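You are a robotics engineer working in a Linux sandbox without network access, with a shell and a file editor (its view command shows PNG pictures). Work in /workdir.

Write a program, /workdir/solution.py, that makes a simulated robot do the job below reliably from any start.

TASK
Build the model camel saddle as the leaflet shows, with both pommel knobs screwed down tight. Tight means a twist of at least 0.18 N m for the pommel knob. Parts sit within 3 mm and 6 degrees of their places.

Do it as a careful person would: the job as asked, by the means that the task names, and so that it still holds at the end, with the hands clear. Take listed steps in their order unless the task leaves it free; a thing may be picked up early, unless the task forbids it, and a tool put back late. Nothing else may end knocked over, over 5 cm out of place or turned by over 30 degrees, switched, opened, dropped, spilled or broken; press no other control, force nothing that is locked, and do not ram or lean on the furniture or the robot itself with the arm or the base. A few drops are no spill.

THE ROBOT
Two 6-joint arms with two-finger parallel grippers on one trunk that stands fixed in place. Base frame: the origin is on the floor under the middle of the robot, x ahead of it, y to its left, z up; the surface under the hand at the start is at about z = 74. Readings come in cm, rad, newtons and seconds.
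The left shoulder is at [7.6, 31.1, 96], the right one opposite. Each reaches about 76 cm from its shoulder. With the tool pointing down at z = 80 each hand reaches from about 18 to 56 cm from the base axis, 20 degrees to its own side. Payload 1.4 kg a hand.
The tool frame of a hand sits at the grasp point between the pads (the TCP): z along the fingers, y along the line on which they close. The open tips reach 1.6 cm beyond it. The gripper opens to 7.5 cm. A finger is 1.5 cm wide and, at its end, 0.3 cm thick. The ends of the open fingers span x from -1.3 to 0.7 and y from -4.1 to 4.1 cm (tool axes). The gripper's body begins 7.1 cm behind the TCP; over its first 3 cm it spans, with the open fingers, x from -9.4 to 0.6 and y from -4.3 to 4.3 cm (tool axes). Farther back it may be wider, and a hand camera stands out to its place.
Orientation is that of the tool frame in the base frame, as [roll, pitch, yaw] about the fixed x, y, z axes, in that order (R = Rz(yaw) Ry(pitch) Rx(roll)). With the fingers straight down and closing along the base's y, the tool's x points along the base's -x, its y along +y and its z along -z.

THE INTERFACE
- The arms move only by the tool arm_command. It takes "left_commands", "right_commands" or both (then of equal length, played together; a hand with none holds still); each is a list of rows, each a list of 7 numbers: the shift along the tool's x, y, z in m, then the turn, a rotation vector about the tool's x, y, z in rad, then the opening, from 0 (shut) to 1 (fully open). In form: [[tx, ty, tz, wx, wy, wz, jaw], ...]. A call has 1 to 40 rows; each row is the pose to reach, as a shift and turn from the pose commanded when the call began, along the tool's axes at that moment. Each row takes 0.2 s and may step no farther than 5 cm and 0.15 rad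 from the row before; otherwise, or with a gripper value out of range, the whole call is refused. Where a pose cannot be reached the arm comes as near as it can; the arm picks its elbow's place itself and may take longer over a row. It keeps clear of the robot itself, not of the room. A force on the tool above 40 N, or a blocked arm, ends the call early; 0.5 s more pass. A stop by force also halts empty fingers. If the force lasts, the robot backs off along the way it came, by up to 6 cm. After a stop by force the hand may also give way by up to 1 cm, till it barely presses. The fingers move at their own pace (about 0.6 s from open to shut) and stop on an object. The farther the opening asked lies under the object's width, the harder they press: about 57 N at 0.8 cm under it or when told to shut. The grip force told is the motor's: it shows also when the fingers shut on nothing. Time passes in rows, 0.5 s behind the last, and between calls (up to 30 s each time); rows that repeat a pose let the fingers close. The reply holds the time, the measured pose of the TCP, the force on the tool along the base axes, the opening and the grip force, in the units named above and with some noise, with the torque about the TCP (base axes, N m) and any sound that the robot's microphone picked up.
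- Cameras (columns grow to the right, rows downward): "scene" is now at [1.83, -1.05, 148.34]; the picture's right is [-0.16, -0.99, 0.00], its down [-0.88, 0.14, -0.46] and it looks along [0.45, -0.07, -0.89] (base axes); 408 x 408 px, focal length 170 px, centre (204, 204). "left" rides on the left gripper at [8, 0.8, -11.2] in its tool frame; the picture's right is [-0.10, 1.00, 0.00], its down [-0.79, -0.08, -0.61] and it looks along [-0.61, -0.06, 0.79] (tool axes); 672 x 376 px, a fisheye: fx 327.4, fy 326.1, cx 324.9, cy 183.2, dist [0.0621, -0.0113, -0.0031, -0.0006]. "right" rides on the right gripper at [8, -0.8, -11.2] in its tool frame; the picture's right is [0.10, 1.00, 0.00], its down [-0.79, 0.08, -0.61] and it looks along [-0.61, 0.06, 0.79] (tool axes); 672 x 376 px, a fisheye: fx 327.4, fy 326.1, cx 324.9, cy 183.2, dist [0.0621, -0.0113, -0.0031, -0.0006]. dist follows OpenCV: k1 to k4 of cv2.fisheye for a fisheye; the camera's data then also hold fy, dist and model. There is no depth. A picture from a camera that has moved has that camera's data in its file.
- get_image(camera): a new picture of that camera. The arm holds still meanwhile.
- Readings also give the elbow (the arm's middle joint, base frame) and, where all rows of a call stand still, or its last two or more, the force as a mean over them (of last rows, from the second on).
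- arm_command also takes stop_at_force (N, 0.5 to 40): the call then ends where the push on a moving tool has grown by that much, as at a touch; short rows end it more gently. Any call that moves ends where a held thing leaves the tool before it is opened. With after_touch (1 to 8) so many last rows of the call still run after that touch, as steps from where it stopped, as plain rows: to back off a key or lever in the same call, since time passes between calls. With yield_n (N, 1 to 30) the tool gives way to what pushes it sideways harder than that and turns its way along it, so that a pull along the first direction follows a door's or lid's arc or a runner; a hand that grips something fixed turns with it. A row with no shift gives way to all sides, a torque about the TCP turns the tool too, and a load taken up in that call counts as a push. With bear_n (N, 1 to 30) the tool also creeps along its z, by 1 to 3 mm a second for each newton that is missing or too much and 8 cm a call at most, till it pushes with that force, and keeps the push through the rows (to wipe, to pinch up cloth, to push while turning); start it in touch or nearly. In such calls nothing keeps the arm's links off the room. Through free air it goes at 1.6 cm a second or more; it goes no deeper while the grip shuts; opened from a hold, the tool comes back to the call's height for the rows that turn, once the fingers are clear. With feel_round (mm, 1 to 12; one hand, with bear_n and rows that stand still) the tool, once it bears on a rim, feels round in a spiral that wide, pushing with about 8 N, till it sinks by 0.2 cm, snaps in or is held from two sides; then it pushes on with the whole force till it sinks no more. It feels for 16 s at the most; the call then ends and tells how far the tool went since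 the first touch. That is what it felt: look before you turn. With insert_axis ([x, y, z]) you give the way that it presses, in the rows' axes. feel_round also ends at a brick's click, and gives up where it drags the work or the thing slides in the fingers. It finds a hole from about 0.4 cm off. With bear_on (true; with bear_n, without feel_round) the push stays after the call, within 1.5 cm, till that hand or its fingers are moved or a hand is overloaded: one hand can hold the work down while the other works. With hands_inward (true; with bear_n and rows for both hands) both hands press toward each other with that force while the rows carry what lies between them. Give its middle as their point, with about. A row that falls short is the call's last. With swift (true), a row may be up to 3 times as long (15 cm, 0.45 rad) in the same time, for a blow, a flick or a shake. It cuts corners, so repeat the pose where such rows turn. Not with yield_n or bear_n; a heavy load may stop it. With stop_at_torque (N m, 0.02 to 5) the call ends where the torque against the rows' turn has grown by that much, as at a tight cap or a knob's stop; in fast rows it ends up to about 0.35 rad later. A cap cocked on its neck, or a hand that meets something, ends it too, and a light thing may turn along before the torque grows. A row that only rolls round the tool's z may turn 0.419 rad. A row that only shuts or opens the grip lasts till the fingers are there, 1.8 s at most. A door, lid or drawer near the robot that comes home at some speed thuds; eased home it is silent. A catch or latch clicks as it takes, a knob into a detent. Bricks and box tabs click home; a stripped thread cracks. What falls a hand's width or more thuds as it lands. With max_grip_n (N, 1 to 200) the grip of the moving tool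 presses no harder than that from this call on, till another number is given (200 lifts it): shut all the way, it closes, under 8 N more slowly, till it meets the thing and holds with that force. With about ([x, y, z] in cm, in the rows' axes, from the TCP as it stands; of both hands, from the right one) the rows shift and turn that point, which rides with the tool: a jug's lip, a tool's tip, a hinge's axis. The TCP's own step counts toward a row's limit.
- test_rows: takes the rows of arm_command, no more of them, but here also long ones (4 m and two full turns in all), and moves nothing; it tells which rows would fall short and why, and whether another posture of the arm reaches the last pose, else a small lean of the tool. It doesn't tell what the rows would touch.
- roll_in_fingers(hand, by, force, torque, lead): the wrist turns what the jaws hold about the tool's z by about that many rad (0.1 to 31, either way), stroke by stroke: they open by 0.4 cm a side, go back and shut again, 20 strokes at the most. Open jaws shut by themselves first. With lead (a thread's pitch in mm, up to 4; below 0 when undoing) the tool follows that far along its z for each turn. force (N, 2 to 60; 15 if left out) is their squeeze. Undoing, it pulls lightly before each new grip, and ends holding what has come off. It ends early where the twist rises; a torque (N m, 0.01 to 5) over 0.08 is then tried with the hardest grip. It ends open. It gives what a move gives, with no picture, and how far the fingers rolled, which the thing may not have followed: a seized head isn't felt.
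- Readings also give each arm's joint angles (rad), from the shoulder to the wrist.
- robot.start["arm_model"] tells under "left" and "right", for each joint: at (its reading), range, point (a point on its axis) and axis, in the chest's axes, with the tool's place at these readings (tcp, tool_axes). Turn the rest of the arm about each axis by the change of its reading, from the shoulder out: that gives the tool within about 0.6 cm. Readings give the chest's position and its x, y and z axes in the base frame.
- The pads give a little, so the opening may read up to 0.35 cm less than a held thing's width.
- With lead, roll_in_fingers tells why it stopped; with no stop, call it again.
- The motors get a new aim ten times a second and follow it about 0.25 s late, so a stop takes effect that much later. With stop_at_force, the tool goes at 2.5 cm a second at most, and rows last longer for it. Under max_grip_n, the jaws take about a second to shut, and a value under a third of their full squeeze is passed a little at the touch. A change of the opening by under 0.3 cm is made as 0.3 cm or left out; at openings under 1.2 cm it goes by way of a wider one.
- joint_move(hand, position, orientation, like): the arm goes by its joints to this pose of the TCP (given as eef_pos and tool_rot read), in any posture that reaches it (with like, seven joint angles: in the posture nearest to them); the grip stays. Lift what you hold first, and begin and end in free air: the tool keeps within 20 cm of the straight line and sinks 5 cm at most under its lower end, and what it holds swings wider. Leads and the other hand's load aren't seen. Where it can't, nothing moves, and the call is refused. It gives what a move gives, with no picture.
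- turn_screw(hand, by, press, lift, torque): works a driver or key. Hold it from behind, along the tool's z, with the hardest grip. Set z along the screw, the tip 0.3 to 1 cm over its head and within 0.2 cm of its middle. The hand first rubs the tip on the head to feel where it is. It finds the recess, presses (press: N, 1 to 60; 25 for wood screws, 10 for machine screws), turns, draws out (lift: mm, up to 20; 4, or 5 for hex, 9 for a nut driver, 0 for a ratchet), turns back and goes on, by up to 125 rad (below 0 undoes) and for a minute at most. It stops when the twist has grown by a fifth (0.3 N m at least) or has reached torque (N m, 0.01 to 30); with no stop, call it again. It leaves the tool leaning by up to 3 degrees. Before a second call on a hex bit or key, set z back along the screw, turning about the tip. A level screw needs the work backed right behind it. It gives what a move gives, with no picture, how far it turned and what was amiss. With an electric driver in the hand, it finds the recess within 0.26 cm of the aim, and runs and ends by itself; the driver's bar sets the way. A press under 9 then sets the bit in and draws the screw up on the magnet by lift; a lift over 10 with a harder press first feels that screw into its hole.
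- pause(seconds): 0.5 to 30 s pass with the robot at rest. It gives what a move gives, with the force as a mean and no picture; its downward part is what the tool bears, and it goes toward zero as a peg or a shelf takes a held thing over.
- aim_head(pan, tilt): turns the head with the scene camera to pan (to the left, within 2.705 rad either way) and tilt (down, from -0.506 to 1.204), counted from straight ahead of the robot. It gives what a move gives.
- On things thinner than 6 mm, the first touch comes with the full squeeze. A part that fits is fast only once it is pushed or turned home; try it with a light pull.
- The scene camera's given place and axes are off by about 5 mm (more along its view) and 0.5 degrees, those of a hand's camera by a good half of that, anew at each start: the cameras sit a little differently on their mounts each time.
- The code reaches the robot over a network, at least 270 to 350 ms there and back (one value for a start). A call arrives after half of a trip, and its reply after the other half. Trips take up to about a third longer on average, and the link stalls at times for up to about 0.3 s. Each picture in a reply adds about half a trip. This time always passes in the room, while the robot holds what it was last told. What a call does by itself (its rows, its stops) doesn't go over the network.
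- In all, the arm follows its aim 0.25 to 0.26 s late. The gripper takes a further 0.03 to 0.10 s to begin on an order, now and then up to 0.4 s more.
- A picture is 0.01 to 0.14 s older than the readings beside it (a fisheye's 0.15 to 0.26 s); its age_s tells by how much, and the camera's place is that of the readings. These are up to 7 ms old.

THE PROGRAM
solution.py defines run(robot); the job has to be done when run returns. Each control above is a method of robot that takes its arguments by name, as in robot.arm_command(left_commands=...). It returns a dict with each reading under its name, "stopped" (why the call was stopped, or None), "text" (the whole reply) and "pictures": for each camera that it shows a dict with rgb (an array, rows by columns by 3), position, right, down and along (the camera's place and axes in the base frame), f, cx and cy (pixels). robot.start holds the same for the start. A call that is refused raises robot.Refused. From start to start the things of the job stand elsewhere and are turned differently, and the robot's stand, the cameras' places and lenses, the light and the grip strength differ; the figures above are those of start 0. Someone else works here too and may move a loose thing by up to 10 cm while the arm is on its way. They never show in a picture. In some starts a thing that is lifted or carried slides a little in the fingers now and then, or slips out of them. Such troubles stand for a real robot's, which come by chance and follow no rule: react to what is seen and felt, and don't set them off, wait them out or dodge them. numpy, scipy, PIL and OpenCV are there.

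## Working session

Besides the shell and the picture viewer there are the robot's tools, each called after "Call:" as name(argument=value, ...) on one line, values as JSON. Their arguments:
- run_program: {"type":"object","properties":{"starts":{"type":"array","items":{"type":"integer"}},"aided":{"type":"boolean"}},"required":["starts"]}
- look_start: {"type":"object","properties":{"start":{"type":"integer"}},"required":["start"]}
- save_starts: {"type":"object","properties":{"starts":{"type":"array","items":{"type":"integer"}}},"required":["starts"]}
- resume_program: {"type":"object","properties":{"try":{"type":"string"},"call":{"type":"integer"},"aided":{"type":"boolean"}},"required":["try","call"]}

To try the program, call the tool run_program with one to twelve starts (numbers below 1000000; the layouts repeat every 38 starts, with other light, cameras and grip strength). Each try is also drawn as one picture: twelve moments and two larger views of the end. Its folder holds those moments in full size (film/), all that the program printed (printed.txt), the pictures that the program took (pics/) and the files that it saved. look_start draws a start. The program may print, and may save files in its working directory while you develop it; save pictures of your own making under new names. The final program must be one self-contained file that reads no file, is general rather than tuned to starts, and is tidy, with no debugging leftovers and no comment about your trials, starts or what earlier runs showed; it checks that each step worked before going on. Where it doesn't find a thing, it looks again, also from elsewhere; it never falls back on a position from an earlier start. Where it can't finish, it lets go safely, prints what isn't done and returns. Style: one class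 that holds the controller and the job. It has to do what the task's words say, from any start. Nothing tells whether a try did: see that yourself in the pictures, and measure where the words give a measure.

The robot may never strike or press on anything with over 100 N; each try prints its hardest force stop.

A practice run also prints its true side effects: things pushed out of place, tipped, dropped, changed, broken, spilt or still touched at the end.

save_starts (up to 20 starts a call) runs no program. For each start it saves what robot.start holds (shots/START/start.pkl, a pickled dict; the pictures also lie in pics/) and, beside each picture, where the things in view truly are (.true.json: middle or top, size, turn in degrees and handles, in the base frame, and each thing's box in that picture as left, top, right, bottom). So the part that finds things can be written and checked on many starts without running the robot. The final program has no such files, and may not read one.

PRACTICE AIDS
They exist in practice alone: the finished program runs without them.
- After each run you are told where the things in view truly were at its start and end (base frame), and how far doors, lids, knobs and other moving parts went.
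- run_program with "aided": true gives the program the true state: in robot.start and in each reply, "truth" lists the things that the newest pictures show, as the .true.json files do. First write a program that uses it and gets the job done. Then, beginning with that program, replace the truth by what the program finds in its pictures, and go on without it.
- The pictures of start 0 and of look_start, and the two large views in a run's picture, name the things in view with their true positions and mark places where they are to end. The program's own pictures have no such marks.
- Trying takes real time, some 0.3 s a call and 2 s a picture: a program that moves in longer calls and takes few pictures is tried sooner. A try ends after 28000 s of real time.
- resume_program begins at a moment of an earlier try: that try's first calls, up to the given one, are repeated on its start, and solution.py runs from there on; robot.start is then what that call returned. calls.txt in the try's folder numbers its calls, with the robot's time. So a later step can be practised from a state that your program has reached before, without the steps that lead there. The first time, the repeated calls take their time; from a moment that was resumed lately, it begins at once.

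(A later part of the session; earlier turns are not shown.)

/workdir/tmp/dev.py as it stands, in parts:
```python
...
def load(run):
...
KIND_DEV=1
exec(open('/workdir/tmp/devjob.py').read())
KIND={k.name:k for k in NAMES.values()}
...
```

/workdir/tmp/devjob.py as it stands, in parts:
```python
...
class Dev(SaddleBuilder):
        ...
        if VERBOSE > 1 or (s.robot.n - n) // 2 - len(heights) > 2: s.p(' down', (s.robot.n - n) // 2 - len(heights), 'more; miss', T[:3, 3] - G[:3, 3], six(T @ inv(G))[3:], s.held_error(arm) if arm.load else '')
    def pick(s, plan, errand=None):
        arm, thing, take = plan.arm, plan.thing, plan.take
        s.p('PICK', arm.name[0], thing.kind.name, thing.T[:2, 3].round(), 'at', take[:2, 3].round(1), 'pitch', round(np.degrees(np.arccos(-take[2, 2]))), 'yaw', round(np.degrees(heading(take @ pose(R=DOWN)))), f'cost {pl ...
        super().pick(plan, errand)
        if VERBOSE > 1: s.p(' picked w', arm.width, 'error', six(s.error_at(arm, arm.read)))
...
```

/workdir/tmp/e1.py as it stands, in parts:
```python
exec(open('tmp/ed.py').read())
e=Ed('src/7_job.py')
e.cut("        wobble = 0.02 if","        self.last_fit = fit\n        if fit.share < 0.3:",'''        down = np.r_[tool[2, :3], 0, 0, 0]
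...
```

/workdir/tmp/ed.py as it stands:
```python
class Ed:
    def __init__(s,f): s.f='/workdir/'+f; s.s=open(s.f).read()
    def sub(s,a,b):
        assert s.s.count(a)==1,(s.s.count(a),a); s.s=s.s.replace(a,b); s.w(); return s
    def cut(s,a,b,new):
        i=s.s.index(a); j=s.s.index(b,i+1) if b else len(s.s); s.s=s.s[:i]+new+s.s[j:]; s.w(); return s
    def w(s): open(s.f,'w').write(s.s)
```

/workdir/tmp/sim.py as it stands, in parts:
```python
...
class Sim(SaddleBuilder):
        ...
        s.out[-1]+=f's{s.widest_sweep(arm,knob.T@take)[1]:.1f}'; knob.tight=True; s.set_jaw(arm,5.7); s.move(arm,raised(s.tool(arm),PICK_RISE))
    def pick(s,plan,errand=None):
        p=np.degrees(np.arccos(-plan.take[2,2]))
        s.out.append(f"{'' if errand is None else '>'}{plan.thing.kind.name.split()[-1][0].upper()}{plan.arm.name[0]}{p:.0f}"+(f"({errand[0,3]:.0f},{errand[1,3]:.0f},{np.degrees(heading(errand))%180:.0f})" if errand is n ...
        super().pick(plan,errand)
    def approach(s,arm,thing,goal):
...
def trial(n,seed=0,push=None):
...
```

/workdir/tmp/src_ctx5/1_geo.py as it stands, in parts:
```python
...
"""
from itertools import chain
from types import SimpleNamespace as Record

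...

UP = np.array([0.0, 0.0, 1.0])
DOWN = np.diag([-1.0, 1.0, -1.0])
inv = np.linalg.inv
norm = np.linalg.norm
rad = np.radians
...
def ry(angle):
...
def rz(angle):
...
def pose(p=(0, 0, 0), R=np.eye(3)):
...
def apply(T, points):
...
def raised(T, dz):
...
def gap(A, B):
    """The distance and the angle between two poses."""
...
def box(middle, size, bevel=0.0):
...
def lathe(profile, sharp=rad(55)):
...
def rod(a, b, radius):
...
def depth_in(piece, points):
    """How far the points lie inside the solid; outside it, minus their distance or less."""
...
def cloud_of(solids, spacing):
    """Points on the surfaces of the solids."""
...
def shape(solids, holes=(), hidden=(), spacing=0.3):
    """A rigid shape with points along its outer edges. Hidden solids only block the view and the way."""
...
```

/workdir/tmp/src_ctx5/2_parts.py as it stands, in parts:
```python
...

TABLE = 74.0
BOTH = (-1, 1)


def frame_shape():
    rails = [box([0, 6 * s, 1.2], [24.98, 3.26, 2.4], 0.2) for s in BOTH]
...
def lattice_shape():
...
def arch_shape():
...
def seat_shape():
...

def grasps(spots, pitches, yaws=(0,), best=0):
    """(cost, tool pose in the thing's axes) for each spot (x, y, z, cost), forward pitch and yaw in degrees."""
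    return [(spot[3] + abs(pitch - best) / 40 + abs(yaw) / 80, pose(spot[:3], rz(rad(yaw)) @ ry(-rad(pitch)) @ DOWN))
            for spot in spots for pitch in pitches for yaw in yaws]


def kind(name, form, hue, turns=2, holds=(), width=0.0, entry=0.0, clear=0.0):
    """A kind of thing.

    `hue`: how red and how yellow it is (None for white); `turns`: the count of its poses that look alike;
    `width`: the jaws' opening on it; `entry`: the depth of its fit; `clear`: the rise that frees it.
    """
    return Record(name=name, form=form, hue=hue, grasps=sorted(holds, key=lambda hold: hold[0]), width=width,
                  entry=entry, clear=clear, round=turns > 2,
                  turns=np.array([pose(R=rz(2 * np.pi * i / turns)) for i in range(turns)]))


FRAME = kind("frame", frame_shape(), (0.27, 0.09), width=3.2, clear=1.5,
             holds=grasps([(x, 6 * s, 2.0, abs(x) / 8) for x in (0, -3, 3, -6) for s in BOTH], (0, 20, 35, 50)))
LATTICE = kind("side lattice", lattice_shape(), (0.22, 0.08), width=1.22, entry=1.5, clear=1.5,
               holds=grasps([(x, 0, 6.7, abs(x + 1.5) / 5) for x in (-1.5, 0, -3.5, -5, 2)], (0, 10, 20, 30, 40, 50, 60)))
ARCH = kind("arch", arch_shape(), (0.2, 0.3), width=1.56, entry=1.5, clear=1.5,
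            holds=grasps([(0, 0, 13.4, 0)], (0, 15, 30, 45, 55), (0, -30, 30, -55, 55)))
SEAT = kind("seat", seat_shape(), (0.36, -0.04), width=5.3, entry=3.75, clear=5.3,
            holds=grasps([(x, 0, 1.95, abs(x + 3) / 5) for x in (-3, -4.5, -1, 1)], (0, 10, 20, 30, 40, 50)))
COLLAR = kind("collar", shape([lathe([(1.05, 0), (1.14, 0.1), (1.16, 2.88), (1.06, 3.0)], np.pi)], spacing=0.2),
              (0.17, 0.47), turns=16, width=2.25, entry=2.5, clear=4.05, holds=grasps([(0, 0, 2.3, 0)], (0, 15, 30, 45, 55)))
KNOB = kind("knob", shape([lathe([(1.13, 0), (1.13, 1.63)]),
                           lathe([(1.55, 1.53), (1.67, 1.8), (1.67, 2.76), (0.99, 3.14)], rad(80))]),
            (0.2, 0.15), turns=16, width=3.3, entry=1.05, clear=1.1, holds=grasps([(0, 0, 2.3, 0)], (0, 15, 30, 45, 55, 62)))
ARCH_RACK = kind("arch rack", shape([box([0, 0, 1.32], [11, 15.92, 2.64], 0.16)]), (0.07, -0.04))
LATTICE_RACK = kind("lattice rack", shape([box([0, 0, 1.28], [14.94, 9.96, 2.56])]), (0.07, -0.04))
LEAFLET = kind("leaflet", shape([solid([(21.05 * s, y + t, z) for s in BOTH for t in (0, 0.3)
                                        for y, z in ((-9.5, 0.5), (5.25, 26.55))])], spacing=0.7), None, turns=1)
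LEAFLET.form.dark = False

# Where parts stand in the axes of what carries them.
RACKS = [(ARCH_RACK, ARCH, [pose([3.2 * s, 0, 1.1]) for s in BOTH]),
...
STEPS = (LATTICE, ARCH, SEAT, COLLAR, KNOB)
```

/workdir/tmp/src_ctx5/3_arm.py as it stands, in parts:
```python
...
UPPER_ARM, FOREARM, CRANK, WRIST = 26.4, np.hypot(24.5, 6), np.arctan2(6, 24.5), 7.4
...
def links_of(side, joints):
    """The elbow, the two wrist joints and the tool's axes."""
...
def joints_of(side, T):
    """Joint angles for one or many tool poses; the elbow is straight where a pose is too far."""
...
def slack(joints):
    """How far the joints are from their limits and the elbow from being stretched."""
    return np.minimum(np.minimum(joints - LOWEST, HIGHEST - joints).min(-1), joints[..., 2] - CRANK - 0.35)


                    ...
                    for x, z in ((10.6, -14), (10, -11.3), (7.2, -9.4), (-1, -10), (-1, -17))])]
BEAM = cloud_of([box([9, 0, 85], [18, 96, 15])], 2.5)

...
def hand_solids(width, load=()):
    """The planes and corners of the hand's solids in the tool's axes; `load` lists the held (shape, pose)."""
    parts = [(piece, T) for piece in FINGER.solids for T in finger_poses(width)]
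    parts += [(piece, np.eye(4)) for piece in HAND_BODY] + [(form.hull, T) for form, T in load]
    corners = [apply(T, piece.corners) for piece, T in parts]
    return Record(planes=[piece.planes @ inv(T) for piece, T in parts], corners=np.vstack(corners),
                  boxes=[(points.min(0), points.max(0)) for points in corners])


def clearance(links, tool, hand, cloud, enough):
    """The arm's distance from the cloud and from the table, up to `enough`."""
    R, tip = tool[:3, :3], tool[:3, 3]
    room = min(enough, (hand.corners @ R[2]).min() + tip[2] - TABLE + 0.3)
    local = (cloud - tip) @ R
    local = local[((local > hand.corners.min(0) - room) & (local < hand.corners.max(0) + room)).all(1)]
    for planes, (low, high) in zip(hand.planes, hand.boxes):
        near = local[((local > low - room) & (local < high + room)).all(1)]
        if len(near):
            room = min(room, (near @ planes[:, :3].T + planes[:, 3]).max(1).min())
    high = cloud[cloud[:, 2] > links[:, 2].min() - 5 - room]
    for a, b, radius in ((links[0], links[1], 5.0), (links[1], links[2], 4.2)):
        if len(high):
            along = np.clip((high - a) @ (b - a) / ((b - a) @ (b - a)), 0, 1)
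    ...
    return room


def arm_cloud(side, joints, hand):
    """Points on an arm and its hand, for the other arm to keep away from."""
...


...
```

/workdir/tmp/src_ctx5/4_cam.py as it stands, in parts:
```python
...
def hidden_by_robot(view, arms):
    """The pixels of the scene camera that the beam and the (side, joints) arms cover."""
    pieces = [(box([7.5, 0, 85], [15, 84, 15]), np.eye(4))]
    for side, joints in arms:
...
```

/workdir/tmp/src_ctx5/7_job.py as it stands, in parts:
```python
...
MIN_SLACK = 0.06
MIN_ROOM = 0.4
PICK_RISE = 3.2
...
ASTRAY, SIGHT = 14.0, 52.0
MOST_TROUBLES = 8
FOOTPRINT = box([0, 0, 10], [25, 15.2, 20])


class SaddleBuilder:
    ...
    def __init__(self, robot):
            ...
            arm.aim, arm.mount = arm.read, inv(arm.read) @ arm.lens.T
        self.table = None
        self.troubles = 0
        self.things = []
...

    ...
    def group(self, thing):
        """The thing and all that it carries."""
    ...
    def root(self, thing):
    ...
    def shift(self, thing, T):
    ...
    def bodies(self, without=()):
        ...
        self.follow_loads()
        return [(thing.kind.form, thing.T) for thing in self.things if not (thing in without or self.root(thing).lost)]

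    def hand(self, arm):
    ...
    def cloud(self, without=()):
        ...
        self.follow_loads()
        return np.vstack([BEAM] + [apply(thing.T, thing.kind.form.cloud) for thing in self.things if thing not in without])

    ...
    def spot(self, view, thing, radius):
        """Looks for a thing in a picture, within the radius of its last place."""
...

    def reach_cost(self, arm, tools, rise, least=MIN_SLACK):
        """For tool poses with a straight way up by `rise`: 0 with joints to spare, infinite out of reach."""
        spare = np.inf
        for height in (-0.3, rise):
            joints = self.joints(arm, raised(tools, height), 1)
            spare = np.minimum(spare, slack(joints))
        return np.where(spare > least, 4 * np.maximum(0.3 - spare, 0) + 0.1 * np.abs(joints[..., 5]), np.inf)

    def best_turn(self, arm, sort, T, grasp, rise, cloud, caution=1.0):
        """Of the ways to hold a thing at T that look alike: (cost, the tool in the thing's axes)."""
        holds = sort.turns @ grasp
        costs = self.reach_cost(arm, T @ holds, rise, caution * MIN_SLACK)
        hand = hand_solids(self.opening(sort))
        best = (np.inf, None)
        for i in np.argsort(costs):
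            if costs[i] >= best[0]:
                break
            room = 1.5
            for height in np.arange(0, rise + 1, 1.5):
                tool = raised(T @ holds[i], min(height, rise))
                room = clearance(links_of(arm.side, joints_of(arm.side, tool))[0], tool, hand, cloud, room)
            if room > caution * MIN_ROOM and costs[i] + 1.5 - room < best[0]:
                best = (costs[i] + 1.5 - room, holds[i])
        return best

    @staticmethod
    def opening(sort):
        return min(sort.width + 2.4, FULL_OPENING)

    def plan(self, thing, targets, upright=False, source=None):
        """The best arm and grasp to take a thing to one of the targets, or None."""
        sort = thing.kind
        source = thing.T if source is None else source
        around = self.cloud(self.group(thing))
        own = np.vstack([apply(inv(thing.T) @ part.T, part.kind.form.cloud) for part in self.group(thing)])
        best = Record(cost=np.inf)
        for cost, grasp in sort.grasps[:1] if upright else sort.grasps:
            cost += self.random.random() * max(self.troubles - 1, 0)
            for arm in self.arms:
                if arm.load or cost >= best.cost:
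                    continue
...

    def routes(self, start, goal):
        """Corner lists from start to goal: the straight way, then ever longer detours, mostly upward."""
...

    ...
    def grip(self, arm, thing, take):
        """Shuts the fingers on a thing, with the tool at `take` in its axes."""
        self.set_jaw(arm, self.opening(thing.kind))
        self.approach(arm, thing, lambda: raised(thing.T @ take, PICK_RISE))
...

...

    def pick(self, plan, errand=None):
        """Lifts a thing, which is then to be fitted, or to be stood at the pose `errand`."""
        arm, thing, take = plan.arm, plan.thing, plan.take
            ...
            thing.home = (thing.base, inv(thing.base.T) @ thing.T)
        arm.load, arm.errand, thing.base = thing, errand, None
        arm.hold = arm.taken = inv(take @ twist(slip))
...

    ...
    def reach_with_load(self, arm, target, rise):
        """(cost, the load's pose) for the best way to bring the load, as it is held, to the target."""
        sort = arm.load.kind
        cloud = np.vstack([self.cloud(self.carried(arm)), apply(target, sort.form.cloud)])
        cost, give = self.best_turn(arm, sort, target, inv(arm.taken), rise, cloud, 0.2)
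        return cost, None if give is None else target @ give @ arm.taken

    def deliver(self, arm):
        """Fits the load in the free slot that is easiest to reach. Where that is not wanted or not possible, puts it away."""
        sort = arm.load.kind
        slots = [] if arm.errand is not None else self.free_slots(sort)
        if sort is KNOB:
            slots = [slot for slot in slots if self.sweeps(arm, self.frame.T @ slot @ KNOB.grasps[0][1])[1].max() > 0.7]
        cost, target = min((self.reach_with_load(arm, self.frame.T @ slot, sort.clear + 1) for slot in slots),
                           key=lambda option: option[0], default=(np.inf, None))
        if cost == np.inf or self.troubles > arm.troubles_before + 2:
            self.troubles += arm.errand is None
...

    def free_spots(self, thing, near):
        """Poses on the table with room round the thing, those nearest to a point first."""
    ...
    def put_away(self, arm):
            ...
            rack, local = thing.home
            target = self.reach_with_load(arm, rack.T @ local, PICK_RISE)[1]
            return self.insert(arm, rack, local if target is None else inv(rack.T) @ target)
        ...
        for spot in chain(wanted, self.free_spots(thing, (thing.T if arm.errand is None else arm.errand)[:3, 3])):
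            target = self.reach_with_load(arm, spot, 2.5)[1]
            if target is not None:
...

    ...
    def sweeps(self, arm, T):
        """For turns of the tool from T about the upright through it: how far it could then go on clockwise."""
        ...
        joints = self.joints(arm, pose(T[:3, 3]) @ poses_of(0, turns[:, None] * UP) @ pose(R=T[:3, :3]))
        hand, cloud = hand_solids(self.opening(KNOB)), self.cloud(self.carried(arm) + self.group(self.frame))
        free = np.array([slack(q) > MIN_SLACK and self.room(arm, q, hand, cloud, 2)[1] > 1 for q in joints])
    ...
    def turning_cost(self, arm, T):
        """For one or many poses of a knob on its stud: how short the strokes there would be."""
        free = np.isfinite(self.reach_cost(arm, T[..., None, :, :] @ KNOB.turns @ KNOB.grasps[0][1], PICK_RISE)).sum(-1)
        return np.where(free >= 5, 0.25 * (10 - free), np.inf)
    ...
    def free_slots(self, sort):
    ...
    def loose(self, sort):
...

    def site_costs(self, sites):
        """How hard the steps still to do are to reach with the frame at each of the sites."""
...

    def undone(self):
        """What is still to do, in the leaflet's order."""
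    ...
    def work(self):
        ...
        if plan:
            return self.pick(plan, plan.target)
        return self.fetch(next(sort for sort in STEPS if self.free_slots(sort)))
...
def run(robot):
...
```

```bash
cd /workdir && python3 - <<'E'
exec(open('tmp/ed.py').read())
Ed('src/1_geo.py').sub("from itertools import chain\n","from contextlib import contextmanager\nfrom itertools import chain, islice\n")
e=Ed('src/2_parts.py')
e.cut('def grasps(','def kind(','''def grasps(spots, pitches, yaws=(0,)):
    """(cost, tool pose in the thing's axes) for each spot (x, y, z, cost), forward pitch and yaw in degrees."""
    return [(spot[3] + abs(pitch) / 100 + (pitch / 50) ** 2 + abs(yaw) / 80,
             pose(spot[:3], rz(rad(yaw)) @ ry(-rad(pitch)) @ DOWN)) for spot in spots for pitch in pitches for yaw in yaws]


''')
e.cut('FRAME = kind','ARCH_RACK = kind','''FRAME = kind("frame", frame_shape(), (0.27, 0.09), width=3.2, clear=1.5,
             holds=grasps([(x, 6 * s, 2.0, abs(x) / 8) for x in (0, -3, 3, -6) for s in BOTH], (-20, 0, 20, 35, 50)))
LATTICE = kind("side lattice", lattice_shape(), (0.22, 0.08), width=1.22, entry=1.5, clear=1.5,
               holds=grasps([(x, 0, 6.7, abs(x + 1.5) / 5) for x in (-1.5, 0, -3.5, -5.3, 2)], range(-20, 61, 10)))
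ARCH = kind("arch", arch_shape(), (0.2, 0.3), width=1.56, entry=1.5, clear=1.5,
            holds=grasps([(0, 0, 13.4, 0)], (-15, 0, 15, 30, 45, 55, 63, 70), (0, -30, 30, -55, 55)))
SEAT = kind("seat", seat_shape(), (0.36, -0.04), width=5.3, entry=3.75, clear=5.3,
            holds=grasps([(x, 0, 1.95, abs(x + 3) / 5) for x in (-3, -4.8, -1, 1, 4)], range(-20, 51, 10)))
COLLAR = kind("collar", shape([lathe([(1.05, 0), (1.14, 0.1), (1.16, 2.88), (1.06, 3.0)], np.pi)], spacing=0.2),
              (0.17, 0.47), turns=16, width=2.25, entry=2.5, clear=4.05,
              holds=grasps([(0, 0, 2.3, 0)], (-35, -20, 0, 15, 30, 45, 55)) + grasps([(-0.6, 0, 2.8, 1)], (58,)))
KNOB = kind("knob", shape([lathe([(1.13, 0), (1.13, 1.63)]),
                           lathe([(1.55, 1.53), (1.67, 1.8), (1.67, 2.76), (0.99, 3.14)], rad(80))]),
            (0.2, 0.15), turns=16, width=3.3, entry=1.05, clear=1.1,
            holds=grasps([(0, 0, 2.3, 0)], (-35, -20, 0, 15, 30, 45, 55)) + grasps([(-0.6, 0, 2.8, 1)], (58,)))
''')
e=Ed('src/3_arm.py')
e.sub("joints[..., 2] - CRANK - 0.35)","(joints[..., 2] - CRANK - 0.1) / 2)")
e.sub("BEAM = cloud_of([box([9, 0, 85], [18, 96, 15])], 2.5)",'''BEAM_FRONT = 16.3
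BEAM = shape([box([BEAM_FRONT - 4, 0, 82.4], [8, 88, 6])] + [rod([6, 30 * s, 85], [6, 30 * s, 99], 5) for s in BOTH],
             spacing=0.5)
HAND_MARKS = np.array([[x, y * s, z] for x, y, z in ((10, 2.3, -11.3), (0.6, 4.5, -8), (-9.4, 4.5, -8)) for s in BOTH])''')
e.cut('def clearance','def arm_cloud','''def within(points, low, high):
    """The columns of `points` that lie between the bounds."""
    return points[:, ((points > low[:, None]) & (points < high[:, None])).all(0)]


def clearance(links, tool, hand, cloud, enough):
    """The arm's distance from the cloud and from the table, up to `enough`."""
    R, tip = tool[:3, :3], tool[:3, 3]
    room = min(enough, (hand.corners @ R[2]).min() + tip[2] - TABLE + 0.3)
    local = within(R.T @ cloud.T - (tip @ R)[:, None], hand.low - room, hand.high + room)
    for planes, (low, high) in zip(hand.planes, hand.boxes):
        near = within(local, low - room, high + room)
        if near.size:
            room = min(room, (planes[:, :3] @ near + planes[:, 3:]).max(0).min())
    high = cloud[cloud[:, 2] > links[:, 2].min() - 5 - room]
    for a, b, radius in ((links[0], links[1], 5.0), (links[1], links[2], 4.2)):
        if len(high):
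            along = np.clip((high - a) @ (b - a) / ((b - a) @ (b - a)), 0, 1)
            room = min(room, norm(high - a - along[:, None] * (b - a), axis=1).min() - radius)
    return room


''')
e.sub('''    return Record(planes=[piece.planes @ inv(T) for piece, T in parts], corners=np.vstack(corners),
                  boxes=[(points.min(0), points.max(0)) for points in corners])''','''    boxes = np.array([(points.min(0), points.max(0)) for points in corners])
    return Record(planes=[piece.planes @ inv(T) for piece, T in parts], corners=np.vstack(corners),
                  boxes=boxes, low=boxes[:, 0].min(0), high=boxes[:, 1].max(0))''')
Ed('src/4_cam.py').sub("pieces = [(box([7.5, 0, 85], [15, 84, 15]), np.eye(4))]","pieces = [(piece, np.eye(4)) for piece in BEAM.solids]")
e=Ed('src/7_job.py')
e.sub("np.vstack([BEAM] + [apply","np.vstack([BEAM.cloud] + [apply")
e.sub('''        return [(thing.kind.form, thing.T) for thing in self.things if not (thing in without or self.root(thing).lost)]
''','''        return [(BEAM, np.eye(4))] + [(thing.kind.form, thing.T) for thing in self.things
                                      if not (thing in without or self.root(thing).lost)]
''')
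e.sub("MOST_TROUBLES = 8\n","MOST_TROUBLES = 8\nDETOUR, HOPELESS = 1.5, 20.0\n")
e.cut('    def reach_cost','    def routes','''    def reach_cost(self, arm, tools, rise, least=MIN_SLACK):
        """For tool poses with a straight way up by `rise`: 0 with joints to spare, infinite out of reach."""
        spare = np.where((tools[..., 0, :3] @ HAND_MARKS.T).min(-1) + tools[..., 0, 3] > BEAM_FRONT, np.inf, 0)
        for height in (-0.3, rise):
            joints = self.joints(arm, raised(tools, height), 1)
            spare = np.minimum(spare, slack(joints))
        return np.where(spare > least, 20 * np.maximum(0.33 - spare, 0) ** 2 + 0.1 * np.abs(joints[..., 5]), np.inf)

    def best_turn(self, arm, sort, T, grasp, rise, cloud, caution=1.0):
        """Of the ways to hold a thing at T that look alike: (cost, the tool in the thing's axes)."""
        holds = sort.turns @ grasp
        costs = self.reach_cost(arm, T @ holds, rise, caution * MIN_SLACK)
        best = (np.inf, None)
        for i in np.argsort(costs):
            if costs[i] >= best[0]:
                break
            room = 1.5
            for height in np.arange(0, rise + 1, 1.5):
                tool = raised(T @ holds[i], min(height, rise))
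                room = clearance(links_of(arm.side, joints_of(arm.side, tool))[0], tool, sort.hand, cloud, room)
                if room <= caution * MIN_ROOM:
                    break
            else:
                best = min(best, (costs[i] + 1.3 * (1.5 - room) ** 2, holds[i]), key=lambda option: option[0])
        return best

    @staticmethod
    def rise_over(sort, target):
        return sort.clear + 1 if np.max(target[..., 2, 3]) > TABLE + 0.5 else 2.5

    def screws_in(self, sort, target):
        return sort is KNOB and np.max(target[..., 2, 3]) > TABLE + 0.5

    def rough_cost(self, sort, source, target):
        """By reach alone, for one or many poses: how hard it is to take a thing from source to target."""
        best, upright = np.inf, self.screws_in(sort, target)
        turns = sort.turns[::max(len(sort.turns) // 8, 1)]
        for arm in self.arms:
            extra = self.turning_cost(arm, target) if upright else 0
            for cost, grasp in sort.grasps[:1] if upright else sort.grasps:
                first = self.reach_cost(arm, source[..., None, :, :] @ turns @ grasp, PICK_RISE).min(-1)
                if np.any(cost + extra + first < best):
                    second = self.reach_cost(arm, target[..., None, :, :] @ turns @ grasp, self.rise_over(sort, target))
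                    best = np.minimum(best, cost + extra + first + second.min(-1))
        return best

    def plan(self, thing, source, target):
        """The best arm and grasp to take a thing from source to target; the cost is infinite if there is none."""
        sort, upright = thing.kind, self.screws_in(thing.kind, target)
        around = self.cloud(self.group(thing))
        own = np.vstack([apply(inv(thing.T) @ part.T, part.kind.form.cloud) for part in self.group(thing)])
        clouds = [np.vstack([around[norm(around[:, :2] - T[:2, 3], axis=1) < 38], apply(T, own)]) for T in (source, target)]
        best = Record(cost=np.inf)
        for arm in self.arms:
            extra = self.turning_cost(arm, target) if upright else 0
            for cost, grasp in sort.grasps[:1] if upright else sort.grasps:
                cost += extra + self.random.random() * max(self.troubles - 1, 0)
                if arm.load or cost >= best.cost:
                    continue
                first, take = self.best_turn(arm, sort, source, grasp, PICK_RISE, clouds[0])
                if cost + first < best.cost:
                    second, give = self.best_turn(arm, sort, target, grasp, self.rise_over(sort, target), clouds[1])
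                    if cost + first + second < best.cost:
                        best = Record(cost=cost + first + second, arm=arm, thing=thing, take=take,
                                      target=target @ give @ inv(take))
        return best

''')
e.s=e.s.replace("self.opening(thing.kind)","thing.kind.opening").replace("hand_solids(self.opening(KNOB))","KNOB.hand").replace("self.opening(KNOB)","KNOB.opening");e.w()
e.cut('    def site_costs','    def undone','''    @contextmanager
    def in_thought(self):
        """Things that are rearranged within are put back afterwards."""
        saved = [(thing.T, thing.base) for thing in self.things]
        yield
        for thing, (T, base) in zip(self.things, saved):
            thing.T, thing.base = T, base

    def ways(self, sort):
        """For each loose part and free slot the plan to bring it there, or None where a change of grip is better."""
        for thing in self.loose(sort):
            for slot in self.free_slots(sort):
                target = self.frame.T @ slot
                plan = self.plan(thing, thing.T, target)
                cost = plan.cost
                if cost > DETOUR and not thing.base:
                    ends = [min(self.plan(thing, T, T).cost, HOPELESS / 3) for T in (thing.T, target)]
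                    cost = min(cost, DETOUR + 0.5 * ends[0] + ends[1] + HOPELESS / 3 * ends.count(HOPELESS / 3))
                yield Record(cost=min(cost, HOPELESS), thing=thing, slot=slot, plan=plan if plan.cost <= cost else None)

    def best_way(self, sort):
        """The way to bring a part after which the other one of its sort follows best; `total` is the cost of both."""
        ways = sorted(self.ways(sort), key=lambda way: way.cost)
        for way in ways:
            with self.in_thought():
                way.thing.T, way.thing.base = self.frame.T @ way.slot, self.frame
                way.total = way.cost + min((other.cost for other in self.ways(sort)), default=0)
        return min(ways, key=lambda way: way.total + 0.1 * way.cost)

    def rehearse(self, site, enough):
        """The cost of the steps still to do with the frame at the site, added up till it is `enough`."""
        total = 0.0
        with self.in_thought():
            self.shift(self.frame, site)
            for sort in STEPS:
                if total < enough and self.free_slots(sort):
                    total += self.best_way(sort).total
                    for thing, slot in zip(self.loose(sort), self.free_slots(sort)):
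                        thing.T, thing.base = site @ slot, self.frame
        return total

    def sites(self):
        """Free places for the frame, unlike each other, those first that promise most by reach and room."""
        sites = np.array([pose([x, y, TABLE], rz(rad(angle))) for x in range(28, 58, 2)
                          for y in range(-27, 28, 3) for angle in range(0, 180, 15)])
        sites = sites[[depth_in(self.table, apply(site, FOOTPRINT.corners)).min() > 1 for site in sites]]
        cloud = self.cloud(self.group(self.frame))[::3]
        rooms = np.array([-depth_in(FOOTPRINT, apply(inv(site), cloud)).max() for site in sites])
        sites, rooms = sites[rooms > 2], rooms[rooms > 2]
        costs = self.rough_cost(FRAME, self.frame.T, sites) / 2 + 0.4 * np.maximum(7 - rooms, 0)
        for sort in STEPS:
            things, slots = self.loose(sort), self.free_slots(sort)
            table = np.full((len(things), len(slots), len(sites)), HOPELESS)
            for j, slot in enumerate(slots):
                regrip = DETOUR + self.rough_cost(sort, sites @ slot, sites @ slot)
                for i, thing in enumerate(things):
                    direct = self.rough_cost(sort, thing.T, sites @ slot)
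                    table[i, j] = np.minimum(table[i, j], direct if thing.base else np.minimum(direct, regrip))
            costs = costs + np.minimum(table.trace(), table[::-1].trace())
        while np.isfinite(costs).any():
            site = sites[costs.argmin()]
            yield site
            costs[norm((sites - site)[:, :2, 3], axis=1) + 12 * np.abs((sites[:, :2, 0] @ site[:2, 1])) < 4.5] = np.inf

    def better_site(self):
        """A plan to move the frame to where the arms reach it better, or None."""
        best, least = None, self.rehearse(self.frame.T, np.inf) - DETOUR
        for site in islice(self.sites(), 12):
            plan = self.plan(self.frame, self.frame.T, site)
            cost = plan.cost / 2 + self.rehearse(site, least - plan.cost / 2)
            if cost < least:
                best, least = plan, cost
        return best

    # ------------------------------------------------------------ the job

    def fetch(self, sort):
        """Picks up the next part, to fit it or to stand it on a handier spot first."""
        way = self.best_way(sort)
        if way.plan and way.plan.cost < np.inf:
            return self.pick(way.plan, slot=way.slot)
        thing, target = way.thing, self.frame.T @ way.slot
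        spots = np.array([] if thing.base else list(self.free_spots(thing, thing.T[:3, 3])))
        best, least = None, self.plan(thing, thing.T, target).cost
        if len(spots):
            rough = self.rough_cost(sort, thing.T, spots) / 2 + self.rough_cost(sort, spots, target)
            for i in np.argsort(rough)[:30]:
                if rough[i] + DETOUR / 2 < least:
                    plan = self.plan(thing, thing.T, spots[i])
                    cost = DETOUR / 2 + plan.cost / 2 + self.plan(thing, spots[i], target).cost
                    if cost < least:
                        best, least = plan, cost
        if best:
            return self.pick(best, errand=best.target)
        if least == np.inf:
            raise RuntimeError(f"no arm can bring the {sort.name}")
        return self.pick(self.plan(thing, thing.T, target), slot=way.slot)

''')
e.sub("def pick(self, plan, errand=None):","def pick(self, plan, slot=None, errand=None):")
e.sub("is then to be fitted, or to be stood","is then to be fitted in the slot, or to be stood")
e.sub("arm.load, arm.errand, thing.base = thing, errand, None","arm.load, arm.slot, arm.errand, thing.base = thing, slot, errand, None")
e.sub("return self.pick(plan, plan.target)","return self.pick(plan, errand=plan.target)")
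e.cut('    def deliver','        if cost == np.inf or','''    def deliver(self, arm):
        """Fits the load in its slot, or else in the other. Where that is not wanted or not possible, puts it away."""
        sort = arm.load.kind
        slots = [] if arm.errand is not None else sorted(self.free_slots(sort), key=lambda slot: slot is not arm.slot)
        if sort is KNOB:
            slots = [slot for slot in slots if self.sweeps(arm, self.frame.T @ slot @ KNOB.grasps[0][1])[1].max() > 0.7]
        options = (self.reach_with_load(arm, self.frame.T @ slot, sort.clear + 1) for slot in slots)
        target = next((target for target in options if target is not None), None)
''')
e.sub("if cost == np.inf or self.troubles","if target is None or self.troubles")
e.sub('''"""(cost, the load's pose) for the best way to bring the load, as it is held, to the target."""''','''"""The load's pose for the best way to bring it, as it is held, to the target; None if there is no way."""''')
e.sub('''        cost, give = self.best_turn(arm, sort, target, inv(arm.taken), rise, cloud, 0.2)
        return cost, None if give is None else target @ give @ arm.taken''','''        give = self.best_turn(arm, sort, target, inv(arm.taken), rise, cloud, 0.2)[1]
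        return None if give is None else target @ give @ arm.taken''')
e.sub("rack.T @ local, PICK_RISE)[1]","rack.T @ local, PICK_RISE)").sub("spot, 2.5)[1]","spot, 2.5)")
# the hand's solids for each kind: the arm section has to come first
E
git mv 2>/dev/null; mv src/2_parts.py src/tmp_; mv src/3_arm.py src/2_arm.py; mv src/tmp_ src/3_parts.py
python3 - <<'E'
exec(open('/workdir/tmp/ed.py').read())
Ed('src/3_parts.py').sub("TABLE = 74.0\nBOTH = (-1, 1)\n\n\n","\n").sub('''    return Record(name=name, form=form, hue=hue, grasps=sorted(holds, key=lambda hold: hold[0]), width=width,
                  entry=entry, clear=clear, round=turns > 2,''','''    opening = min(width + 2.4, 6.9)
    return Record(name=name, form=form, hue=hue, grasps=sorted(holds, key=lambda hold: hold[0]), width=width,
                  opening=opening, hand=hand_solids(opening), entry=entry, clear=clear, round=turns > 2,''')
Ed('src/1_geo.py').sub("UP = np.array([0.0, 0.0, 1.0])\n","TABLE = 74.0\nBOTH = (-1, 1)\nUP = np.array([0.0, 0.0, 1.0])\n")
Ed('tmp/sim.py').sub("def pick(s,plan,errand=None):","def pick(s,plan,slot=None,errand=None):").sub("super().pick(plan,errand)","super().pick(plan,slot,errand)")
Ed('tmp/devjob.py').sub("def pick(s, plan, errand=None):","def pick(s, plan, slot=None, errand=None):").sub("super().pick(plan, errand)","super().pick(plan, slot, errand)")
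E
head -8 src/3_parts.py; tail -5 src/1_geo.py; cat > tmp/t.py <<'E'
exec(open('/workdir/tmp/sim.py').read().split("if __name__")[0])
import cProfile,pstats
print(len(BEAM.cloud))
cProfile.run('trial(8)','/tmp/p');pstats.Stats('/tmp/p').sort_stats('cumtime').print_stats(28)
E
OMP_NUM_THREADS=1 python3 tmp/t.py | cut -c1-200 | grep -v '^$'
```

```text
# ---------------------------------------------------------------- the things


def frame_shape():
    rails = [box([0, 6 * s, 1.2], [24.98, 3.26, 2.4], 0.2) for s in BOTH]
    bars = [box([11 * s, 0, 0.7], [1.85, 10, 1.4], 0.15) for s in BOTH]
    mortises = [edge for i in BOTH for j in BOTH for x, length, width in ((8.8, 1.38, 1.8), (5.0, 1.74, 1.0))
                for edge in rim_of_hole(rectangle(i * x, j * 6.0, 2.4, length, width))]
                leave = np.where(slope > 0, t, np.inf).min(1)
                hit[near] = np.minimum(hit[near], np.where(enter < leave, enter, np.inf))
    return hit


2816
 8 ok 92s >Fl0(34,-6,135) Lr0 Lr0 Al0 Al30c3.7 VIEW69 Sr0 Cl0 >Cl35(24,12,68) Cr0 Kr0s4.1 Kr0s4.1
Sun Jan  3 04:30:14 2027    /tmp/p
         56687920 function calls (56101287 primitive calls) in 91.864 seconds
   Ordered by: cumulative time
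   List reduced from 391 to 28 due to restriction <28>
   ncalls  tottime  percall  cumtime  percall filename:lineno(function)
        1    0.000    0.000   91.867   91.867 {built-in method builtins.exec}
        1    0.000    0.000   91.867   91.867 <string>:1(<module>)
        1    0.000    0.000   91.866   91.866 <string>:66(trial)
        1    0.000    0.000   91.861   91.861 /workdir/src/7_job.py:963(build)
       24    0.000    0.000   91.856    3.827 <string>:57(attempt)
       24    0.000    0.000   91.856    3.827 /workdir/src/7_job.py:949(attempt)
       24    0.000    0.000   91.856    3.827 <string>:59(g)
       22    0.000    0.000   91.546    4.161 /workdir/src/7_job.py:914(work)
     1281    0.724    0.001   77.328    0.060 /workdir/src/7_job.py:458(plan)
        2    0.000    0.000   76.266   38.133 /workdir/src/7_job.py:875(better_site)
    50022    1.036    0.000   75.561    0.002 /workdir/src/7_job.py:420(best_turn)
      127    0.006    0.000   70.296    0.554 /workdir/src/7_job.py:831(best_way)
     1331    0.013    0.000   70.274    0.053 /workdir/src/7_job.py:819(ways)
       26    0.002    0.000   67.097    2.581 /workdir/src/7_job.py:840(rehearse)
741055/369701    0.244    0.000   42.555    0.000 {built-in method builtins.sorted}
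   151539   13.004    0.000   39.470    0.000 /workdir/src/2_arm.py:89(clearance)
618348/409545    0.145    0.000   28.003    0.000 {built-in method builtins.min}
      792    0.001    0.000   27.901    0.035 /workdir/src/7_job.py:837(<genexpr>)
    54103    1.082    0.000   26.414    0.000 /workdir/src/7_job.py:412(reach_cost)
   370301   12.989    0.000   24.450    0.000 /workdir/src/2_arm.py:29(joints_of)
   108753    0.145    0.000   23.620    0.000 /workdir/src/7_job.py:78(joints)
  1517825   13.211    0.000   21.963    0.000 /workdir/src/2_arm.py:84(within)
   108697    0.363    0.000   15.883    0.000 /workdir/src/7_job.py:71(as_read)
   121086    1.345    0.000   14.464    0.000 /workdir/src/7_job.py:61(error_at)
       10    0.001    0.000   12.611    1.261 /workdir/src/7_job.py:887(fetch)
  2787920   12.382    0.000   12.382    0.000 {method 'reduce' of 'numpy.ufunc' objects}
  1517887    0.518    0.000    8.752    0.000 {method 'all' of 'numpy.ndarray' objects}
```

```bash
cd /workdir && python3 - <<'E'
exec(open('tmp/ed.py').read())
e=Ed('src/3_parts.py')
e.cut("    opening = min(","FRAME = kind",'''    opening = min(width + 2.4, 6.9)
    turns = np.array([pose(R=rz(2 * np.pi * i / turns)) for i in range(turns)])
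    holds = sorted(holds, key=lambda hold: hold[0])
    return Record(name=name, form=form, hue=hue, turns=turns, round=len(turns) > 2, entry=entry, clear=clear,
                  costs=np.array([cost for cost, _ in holds]), grasps=np.array([turns @ grasp for _, grasp in holds]),
                  width=width, opening=opening, hand=hand_solids(opening))


''')
e.sub("LEAFLET.form.dark = False\n","LEAFLET.form.dark = False\nUPRIGHT = KNOB.grasps[0, 0]\n")
e=Ed('src/7_job.py')
e.s=e.s.replace("KNOB.turns @ KNOB.grasps[0][1]","KNOB.grasps[0]").replace("KNOB.grasps[0][1]","UPRIGHT");e.w()
e.cut('    def best_turn','    def routes','''    def best_turn(self, arm, hand, tools, costs, rise, cloud, limit=np.inf, least=MIN_ROOM):
        """Adds the cost of narrow room to that of the tool poses: (the lowest cost under the limit, its index)."""
        best = (np.inf, None)
        for i in np.argsort(costs):
            room, cost = 1.5, costs[i]
            for height in np.linspace(0, rise, int(rise / 2) + 2):
                if cost < limit:
                    tool = raised(tools[i], height)
                    room = clearance(links_of(arm.side, joints_of(arm.side, tool))[0], tool, hand, cloud, room)
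                    cost = costs[i] + 1.3 * (1.5 - room) ** 2 if room > least else np.inf
            if cost < limit:
                best, limit = (cost, i), cost
        return best

    def reach_costs(self, arm, sort, source, target, turns=slice(None)):
        """For one or many poses, by grasp: its own cost, and by turn those of taking at source and of giving at target."""
        fitting = np.max(target[..., 2, 3]) > TABLE + 0.5
        costs, grasps = sort.costs, sort.grasps[:, turns]
        if fitting and sort is KNOB:
            costs, grasps = self.turning_cost(arm, target)[..., None], grasps[:1]
        rise = sort.clear + 1 if fitting else 2.5
        first = self.reach_cost(arm, source[..., None, None, :, :] @ grasps, PICK_RISE)
        second = self.reach_cost(arm, target[..., None, None, :, :] @ grasps, rise)
        return Record(own=costs, first=first, second=second, rise=rise, least=costs + first.min(-1) + second.min(-1))

    def rough_cost(self, sort, source, target):
        """By reach alone, for one or many poses: how hard it is to take a thing from source to target."""
        turns = slice(None, None, 2 if sort.round else 1)
        return np.min([self.reach_costs(arm, sort, source, target, turns).least.min(-1) for arm in self.arms], 0)

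    def plan(self, thing, source, target):
        """The best arm and grasp to take a thing from source to target; the cost is infinite if there is none."""
        sort = thing.kind
        around = self.cloud(self.group(thing))
        own = np.vstack([apply(inv(thing.T) @ part.T, part.kind.form.cloud) for part in self.group(thing)])
        here, there = (np.vstack([around[norm(around[:, :2] - T[:2, 3], axis=1) < 38], apply(T, own)]) for T in (source, target))
        best = Record(cost=np.inf)
        for arm in self.arms:
            reach = self.reach_costs(arm, sort, source, target)
            chance = self.random.random(len(reach.own)) * max(self.troubles - 1, 0)
            for i in () if arm.load else np.argsort(reach.least + chance):
                grasps, cost = sort.grasps[i], reach.own[i] + chance[i]
                if reach.least[i] + chance[i] >= best.cost:
                    break
                first, take = self.best_turn(arm, sort.hand, source @ grasps, reach.first[i], PICK_RISE, here, best.cost - cost)
                if take is not None:
                    second, give = self.best_turn(arm, sort.hand, target @ grasps, reach.second[i], reach.rise, there,
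                                                  best.cost - cost - first)
                    if give is not None:
                        best = Record(cost=cost + first + second, arm=arm, thing=thing, take=grasps[take],
                                      target=target @ grasps[give] @ inv(grasps[take]))
        return best

''')
e.sub('''        give = self.best_turn(arm, sort, target, inv(arm.taken), rise, cloud, 0.2)[1]
        return None if give is None else target @ give @ arm.taken''','''        tools = target @ sort.turns @ inv(arm.taken)
        give = self.best_turn(arm, sort.hand, tools, self.reach_cost(arm, tools, rise, 0.02), rise, cloud, least=0.1)[1]
        return None if give is None else target @ sort.turns[give]''')
e.cut('        ways = sorted(self.ways','    def rehearse','''        best = None
        for way in sorted(self.ways(sort), key=lambda way: way.cost):
            if not best or way.cost + 0.3 < best.total:
                with self.in_thought():
                    way.thing.T, way.thing.base = self.frame.T @ way.slot, self.frame
                    way.total = way.cost + min((other.cost for other in self.ways(sort)), default=0)
                if not best or way.total < best.total - 0.1:
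                    best = way
        return best

''')
e.sub('''        best, least = None, self.rehearse(self.frame.T, np.inf) - DETOUR
''','''        if self.site is not None and gap(self.site, self.frame.T)[0] < 2 and not self.troubles:
            return None
        self.site = self.frame.T
        best, least = None, self.rehearse(self.frame.T, np.inf) - DETOUR
''').sub("                best, least = plan, cost\n        return best\n\n    # ---","                best, least, self.site = plan, cost, site\n        return best\n\n    # ---")
e.sub("        self.table = None\n","        self.table = self.site = None\n")
e.sub('''sites = np.array([pose([x, y, TABLE], rz(rad(angle))) for x in range(28, 58, 2)
                          for y in range(-27, 28, 3) for angle in range(0, 180, 15)])''','''sites = np.array([pose([x, y, TABLE], rz(rad(angle))) for x in np.arange(28, 58, 2.5)
                          for y in range(-27, 28, 3) for angle in range(0, 180, 15)])''')
E
OMP_NUM_THREADS=1 python3 tmp/t.py | cut -c1-200 | grep -v '^$' | head -24
```

```text
2816
 8 ok 33s >Fl0(33,3,105) Lr0 Lr0 Al0 Al15c3.3 Sr10 Cl0 >Cl35(32,40,90) Cl15 Kr0s4.1 >Kr15(48,-0,90) Kl0s4.1
Sun Jan  3 04:31:21 2027    /tmp/p
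         15147396 function calls (15049937 primitive calls) in 33.192 seconds
   Ordered by: cumulative time
   List reduced from 390 to 28 due to restriction <28>
   ncalls  tottime  percall  cumtime  percall filename:lineno(function)
        1    0.000    0.000   33.194   33.194 {built-in method builtins.exec}
        1    0.000    0.000   33.194   33.194 <string>:1(<module>)
        1    0.000    0.000   33.194   33.194 <string>:66(trial)
        1    0.000    0.000   33.188   33.188 /workdir/src/7_job.py:964(build)
       26    0.000    0.000   33.181    1.276 <string>:57(attempt)
       26    0.000    0.000   33.181    1.276 /workdir/src/7_job.py:950(attempt)
       26    0.000    0.000   33.181    1.276 <string>:59(g)
       24    0.000    0.000   32.830    1.368 /workdir/src/7_job.py:915(work)
      839    0.118    0.000   20.513    0.024 /workdir/src/7_job.py:450(plan)
        2    0.000    0.000   19.916    9.958 /workdir/src/7_job.py:873(better_site)
       73    0.004    0.000   17.386    0.238 /workdir/src/7_job.py:826(best_way)
      747    0.008    0.000   17.373    0.023 /workdir/src/7_job.py:814(ways)
    11487    0.299    0.000   16.871    0.001 /workdir/src/7_job.py:420(best_turn)
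       13    0.001    0.000   15.956    1.227 /workdir/src/7_job.py:838(rehearse)
    47045    4.715    0.000   14.285    0.000 /workdir/src/2_arm.py:89(clearance)
130217/79531    0.054    0.000   10.330    0.000 {built-in method builtins.sorted}
       11    0.002    0.000    9.948    0.904 /workdir/src/7_job.py:888(fetch)
```

```bash
cd /workdir && cat > tmp/simall.sh <<'E'
export OMP_NUM_THREADS=1 OPENBLAS_NUM_THREADS=1
python3 tmp/${3:-sim}.py "list($1)[::2]" $2 > tmp/o1.txt 2>&1 &
python3 tmp/${3:-sim}.py "list($1)[1::2]" $2 > tmp/o2.txt 2>&1; wait; sort -n tmp/o1.txt tmp/o2.txt
E
bash tmp/simall.sh "range(38)" 0
```

```text
 0 ok 26s >Fl0(36,3,90) Lr0 Lr10 Al0 Al0c3.1 Sr10 Cl0 Cl15 Kr0s4.1 >Kr30(28,24,45) Kl0s4.1
 1 ok 20s >Fr0(30,3,90) Lr0 Lr0 Al0 Al0c3.2 Sr10 Cl0 Cl15 Kr0s4.1 >Kr0(44,0,68) Kl0s4.2
 2 ok 22s >Fl0(30,27,105) Ll20 Ll30 Al0c2.6 Al15c3.3 Sl0 Cl0 Cl0 >Kr0(36,0,22) Kl0s4.1 >Kr45(36,-0,0) Kl0s4.2
 3 ok 25s >Fl0(28,6,90) Lr0 Lr0 Al0 Al0 Sl30c2.7 Cl0 Cl15 Kr0s4.1 >Kr0(28,-12,67) Kl0s4.2
 4 ok 27s >Fr0(36,-3,60) Lr0 Lr0 Al0 Al15c3.4 Sr0 Cr0 Cl0 Kr0s4.1 >Kr30(28,20,113) Kl0s1.7
 5 FAIL 20s >Fr35(50,-6,60)c2.6 Lr10 Lr20 Al70c4.5 VIEW73 Al70c5.3 >Sr20(24,-12,90)c2.5 Sr20 Cr15 Cr45c2.7 !no_arm_can_bring_the_knob@work<g
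 6 ok 23s >Fl0(33,24,120) Ll30 Lr30 Al0 Al0 >Sr0(36,-8,90) Sl0 Cl0 Cl0 Kl0s4.2 >Kl20(28,4,112) Kl0s4.2
 7 ok 22s >Fl0(30,12,75) Lr10 Lr10 Al0 Al0 Sl0 Cl0 Cl35c2.6 Kr0s4.1 >Kr55(48,20,45)c2.9 Kl0s4.1
 8 ok 29s >Fl0(33,3,105) Lr0 Lr0 Al0 Al15c3.3 Sr10 Cl0 >Cl35(32,40,90) Cl15 Kr0s4.1 >Kr15(48,-0,90) Kl0s4.1
 9 ok 19s >Fl0(36,21,90) Lr30 Lr50 Al0c2.5 Al0c3.1 Sr40c2.8 VIEW56 Cl0 Cl0 Kl0s4.2 >Kr0(32,-4,68) Kl0s4.1
10 ok 25s >Fl0(33,0,120) Lr0 Lr20 Al0 Al15c3.3 Sr0 Cl0 Cl30 Kr0s4.1 >Kr45(32,28,158) Kl0s4.1
11 ok 16s >Fl0(30,9,75) Lr0 Lr10 Al0 Al0 Sr10 Cl0 Cl0 Kl0s4.1 Kl0s4.1
12 ok 23s >Fl0(38,21,75) Lr30 Lr40 Al0c2.5 Al0c3.0 Sl10 Cl0 Cl0 >Kr0(28,-8,22) Kl0s4.2 >Kr30(36,0,68) Kl0s4.1
13 ok 20s >Fl0(33,3,120) Lr60c3.3 Ll60 Al0 Al15c3.3 Sr30c2.9 Cl0 Cl15 Kl0s4.2 Kr0s4.0
14 FAIL 20s Ll10 Lr20 Al0 Al0 !no_arm_can_bring_the_seat@work<g
15 ok 25s >Fl0(36,9,30) Lr0 Lr20 Al0 Al0 Sr20 Cl15 >Cl35(28,40,45) Cl0 Kr0s4.1 Kl0s4.0
16 ok 18s >Fl0(28,6,90) Lr0 Lr0 Al0 Al0 Sr10 Cl0 Cl15 Kl0s4.2 Kr0s4.1
17 ok 23s >Fl0(30,15,90) Lr10 Lr30 Al0 Al0 Sl10 Cl0 Cl0 Kl0s4.1 >Kr30(28,-8,22) Kl0s4.2
18 FAIL 29s >Fl0(53,21,15) Lr50 Ll60 Al45c3.6 VIEW7 Al0c3.1 Sl30c2.6 Cl15 Cl45 >Kr0(36,0,135) Kl0s4.0 !no_arm_can_bring_the_knob@work<g
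19 ok 26s >Fl0(36,6,60) Lr0 Lr10 Al0 Al0 Sr10 Cl0 Cl35c4.1 Kr0s4.1 >Kr30(24,-12,135) Kl0s4.1
20 FAIL 28s Lr20 Lr50 Al0c2.7 Al15c3.4 Sl10 Cl0 Cl15 >Kr0(28,-8,112) Kl0s4.0 !no_arm_can_bring_the_knob@work<g
21 ok 27s >Fl0(36,21,60) Lr30 Lr30 Al0 Al0 Sl0 Cl0 Cl0 >Kr0(28,-8,90) Kl0s4.1 >Kr0(28,-8,135) Kl0s4.2
22 FAIL 15s >Fl0(30,3,90) Lr10 !no_arm_can_bring_the_side_lattice@work<g
23 ok 24s >Fl0(28,3,90) Lr0 Lr0 Al0 Al0c2.7 Sr0 Cl15 Cl35 Kr0s4.2 >Kr30(44,12,158) Kl0s4.1
24 ok 26s >Fl0(38,15,105) Ll10 Lr10 Al0 Al0c2.5 Sl0 Cl15 Cl35 >Kr0(28,-8,112) Kl0s4.1 >Kr30(28,-0,68) Kl0s4.1
25 ok 24s >Fr0(33,-12,60) Lr0 Lr10 Al70c3.4 VIEW0 Al0c2.7 Sr0c3.0 Cl20 Cr45 Kr0s4.2 Kr0s4.1
26 ok 30s >Fl0(40,0,90) Lr0 Lr20 Al0 Al30c3.6 Sl10 Cl15 Cr0 Kr0s4.0 >Kr30(28,20,68) Kl0s4.0
27 ok 22s >Fl0(28,15,90) Lr10 Ll30 Al0c2.9 Al0c3.2 Sr20 Cl0 Cl35 Kl0s4.2 >Kl30(48,28,135) Kl0s4.2
28 ok 22s >Fl0(38,21,45) Ll40 Ll40 Al0c3.1 Al15c3.4 Sl10 Cl0 Cl0 Kl0s4.1 >Kr0(28,-8,68) Kl0s4.2
29 ok 25s >Fr0(30,9,90) Lr0 Lr10 Al0 Al0 Sr10 Cl0 Cl15 Kr0s4.1 >Kr15(24,-12,158) Kl0s4.2
30 FAIL 25s >Fl0(28,21,90) Lr20 Lr30 Al0c2.6 Al0c2.7 Sr30c2.7 Cl0 Cl0 >Kr0(36,0,22) Kl0s4.1 !no_arm_can_bring_the_knob@work<g
31 FAIL 26s >Fl0(48,12,15) Lr30 Lr50 Ar70c3.2 VIEW0 Al0 Sr40c2.9 VIEW59 Cl0 Cl30 Kl0s4.1 !no_arm_can_bring_the_knob@work<g
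32 FAIL 47s !no_arm_can_bring_the_side_lattice@work<g
33 ok 29s >Fl0(28,0,90) Lr0 Lr10 Al0 Al15c3.3 Sr0 Cl0 Cl15 Kr0s4.1 >Kr45(32,28,90)c2.7 Kl0s4.1
34 ok 26s >Fl0(36,18,165) Lr10 Ll20 Al0 Al0 Sl30 Cl0 Cl15 >Kr0(28,-8,135) Kl0s4.1 >Kr30(36,0,135) Kl0s4.2
35 ok 18s >Fl0(30,12,90) Lr0 Ll40 Al0 Al0 Sl0 Cl0 Cl0 >Kr0(28,-8,45) Kl0s4.1 >Kr0(28,-8,90) Kl0s4.2
36 ok 25s >Fl0(38,3,60) Lr0 Lr10 Al0 Al0c2.8 Sr10 Cr0 Cl0 >Kr45(48,-28,135) Kr0s4.1 >Kr45(24,20,90) Kl0s4.1
37 ok 26s >Fl0(36,9,90) Lr0 Lr20 Al15c3.5 Al15c3.6 Sl20 Cl0 Cl15 >Kr0(32,-12,113) Kl0s4.1 >Kr58(28,32,135)c5.6 Kl0s4.1
```

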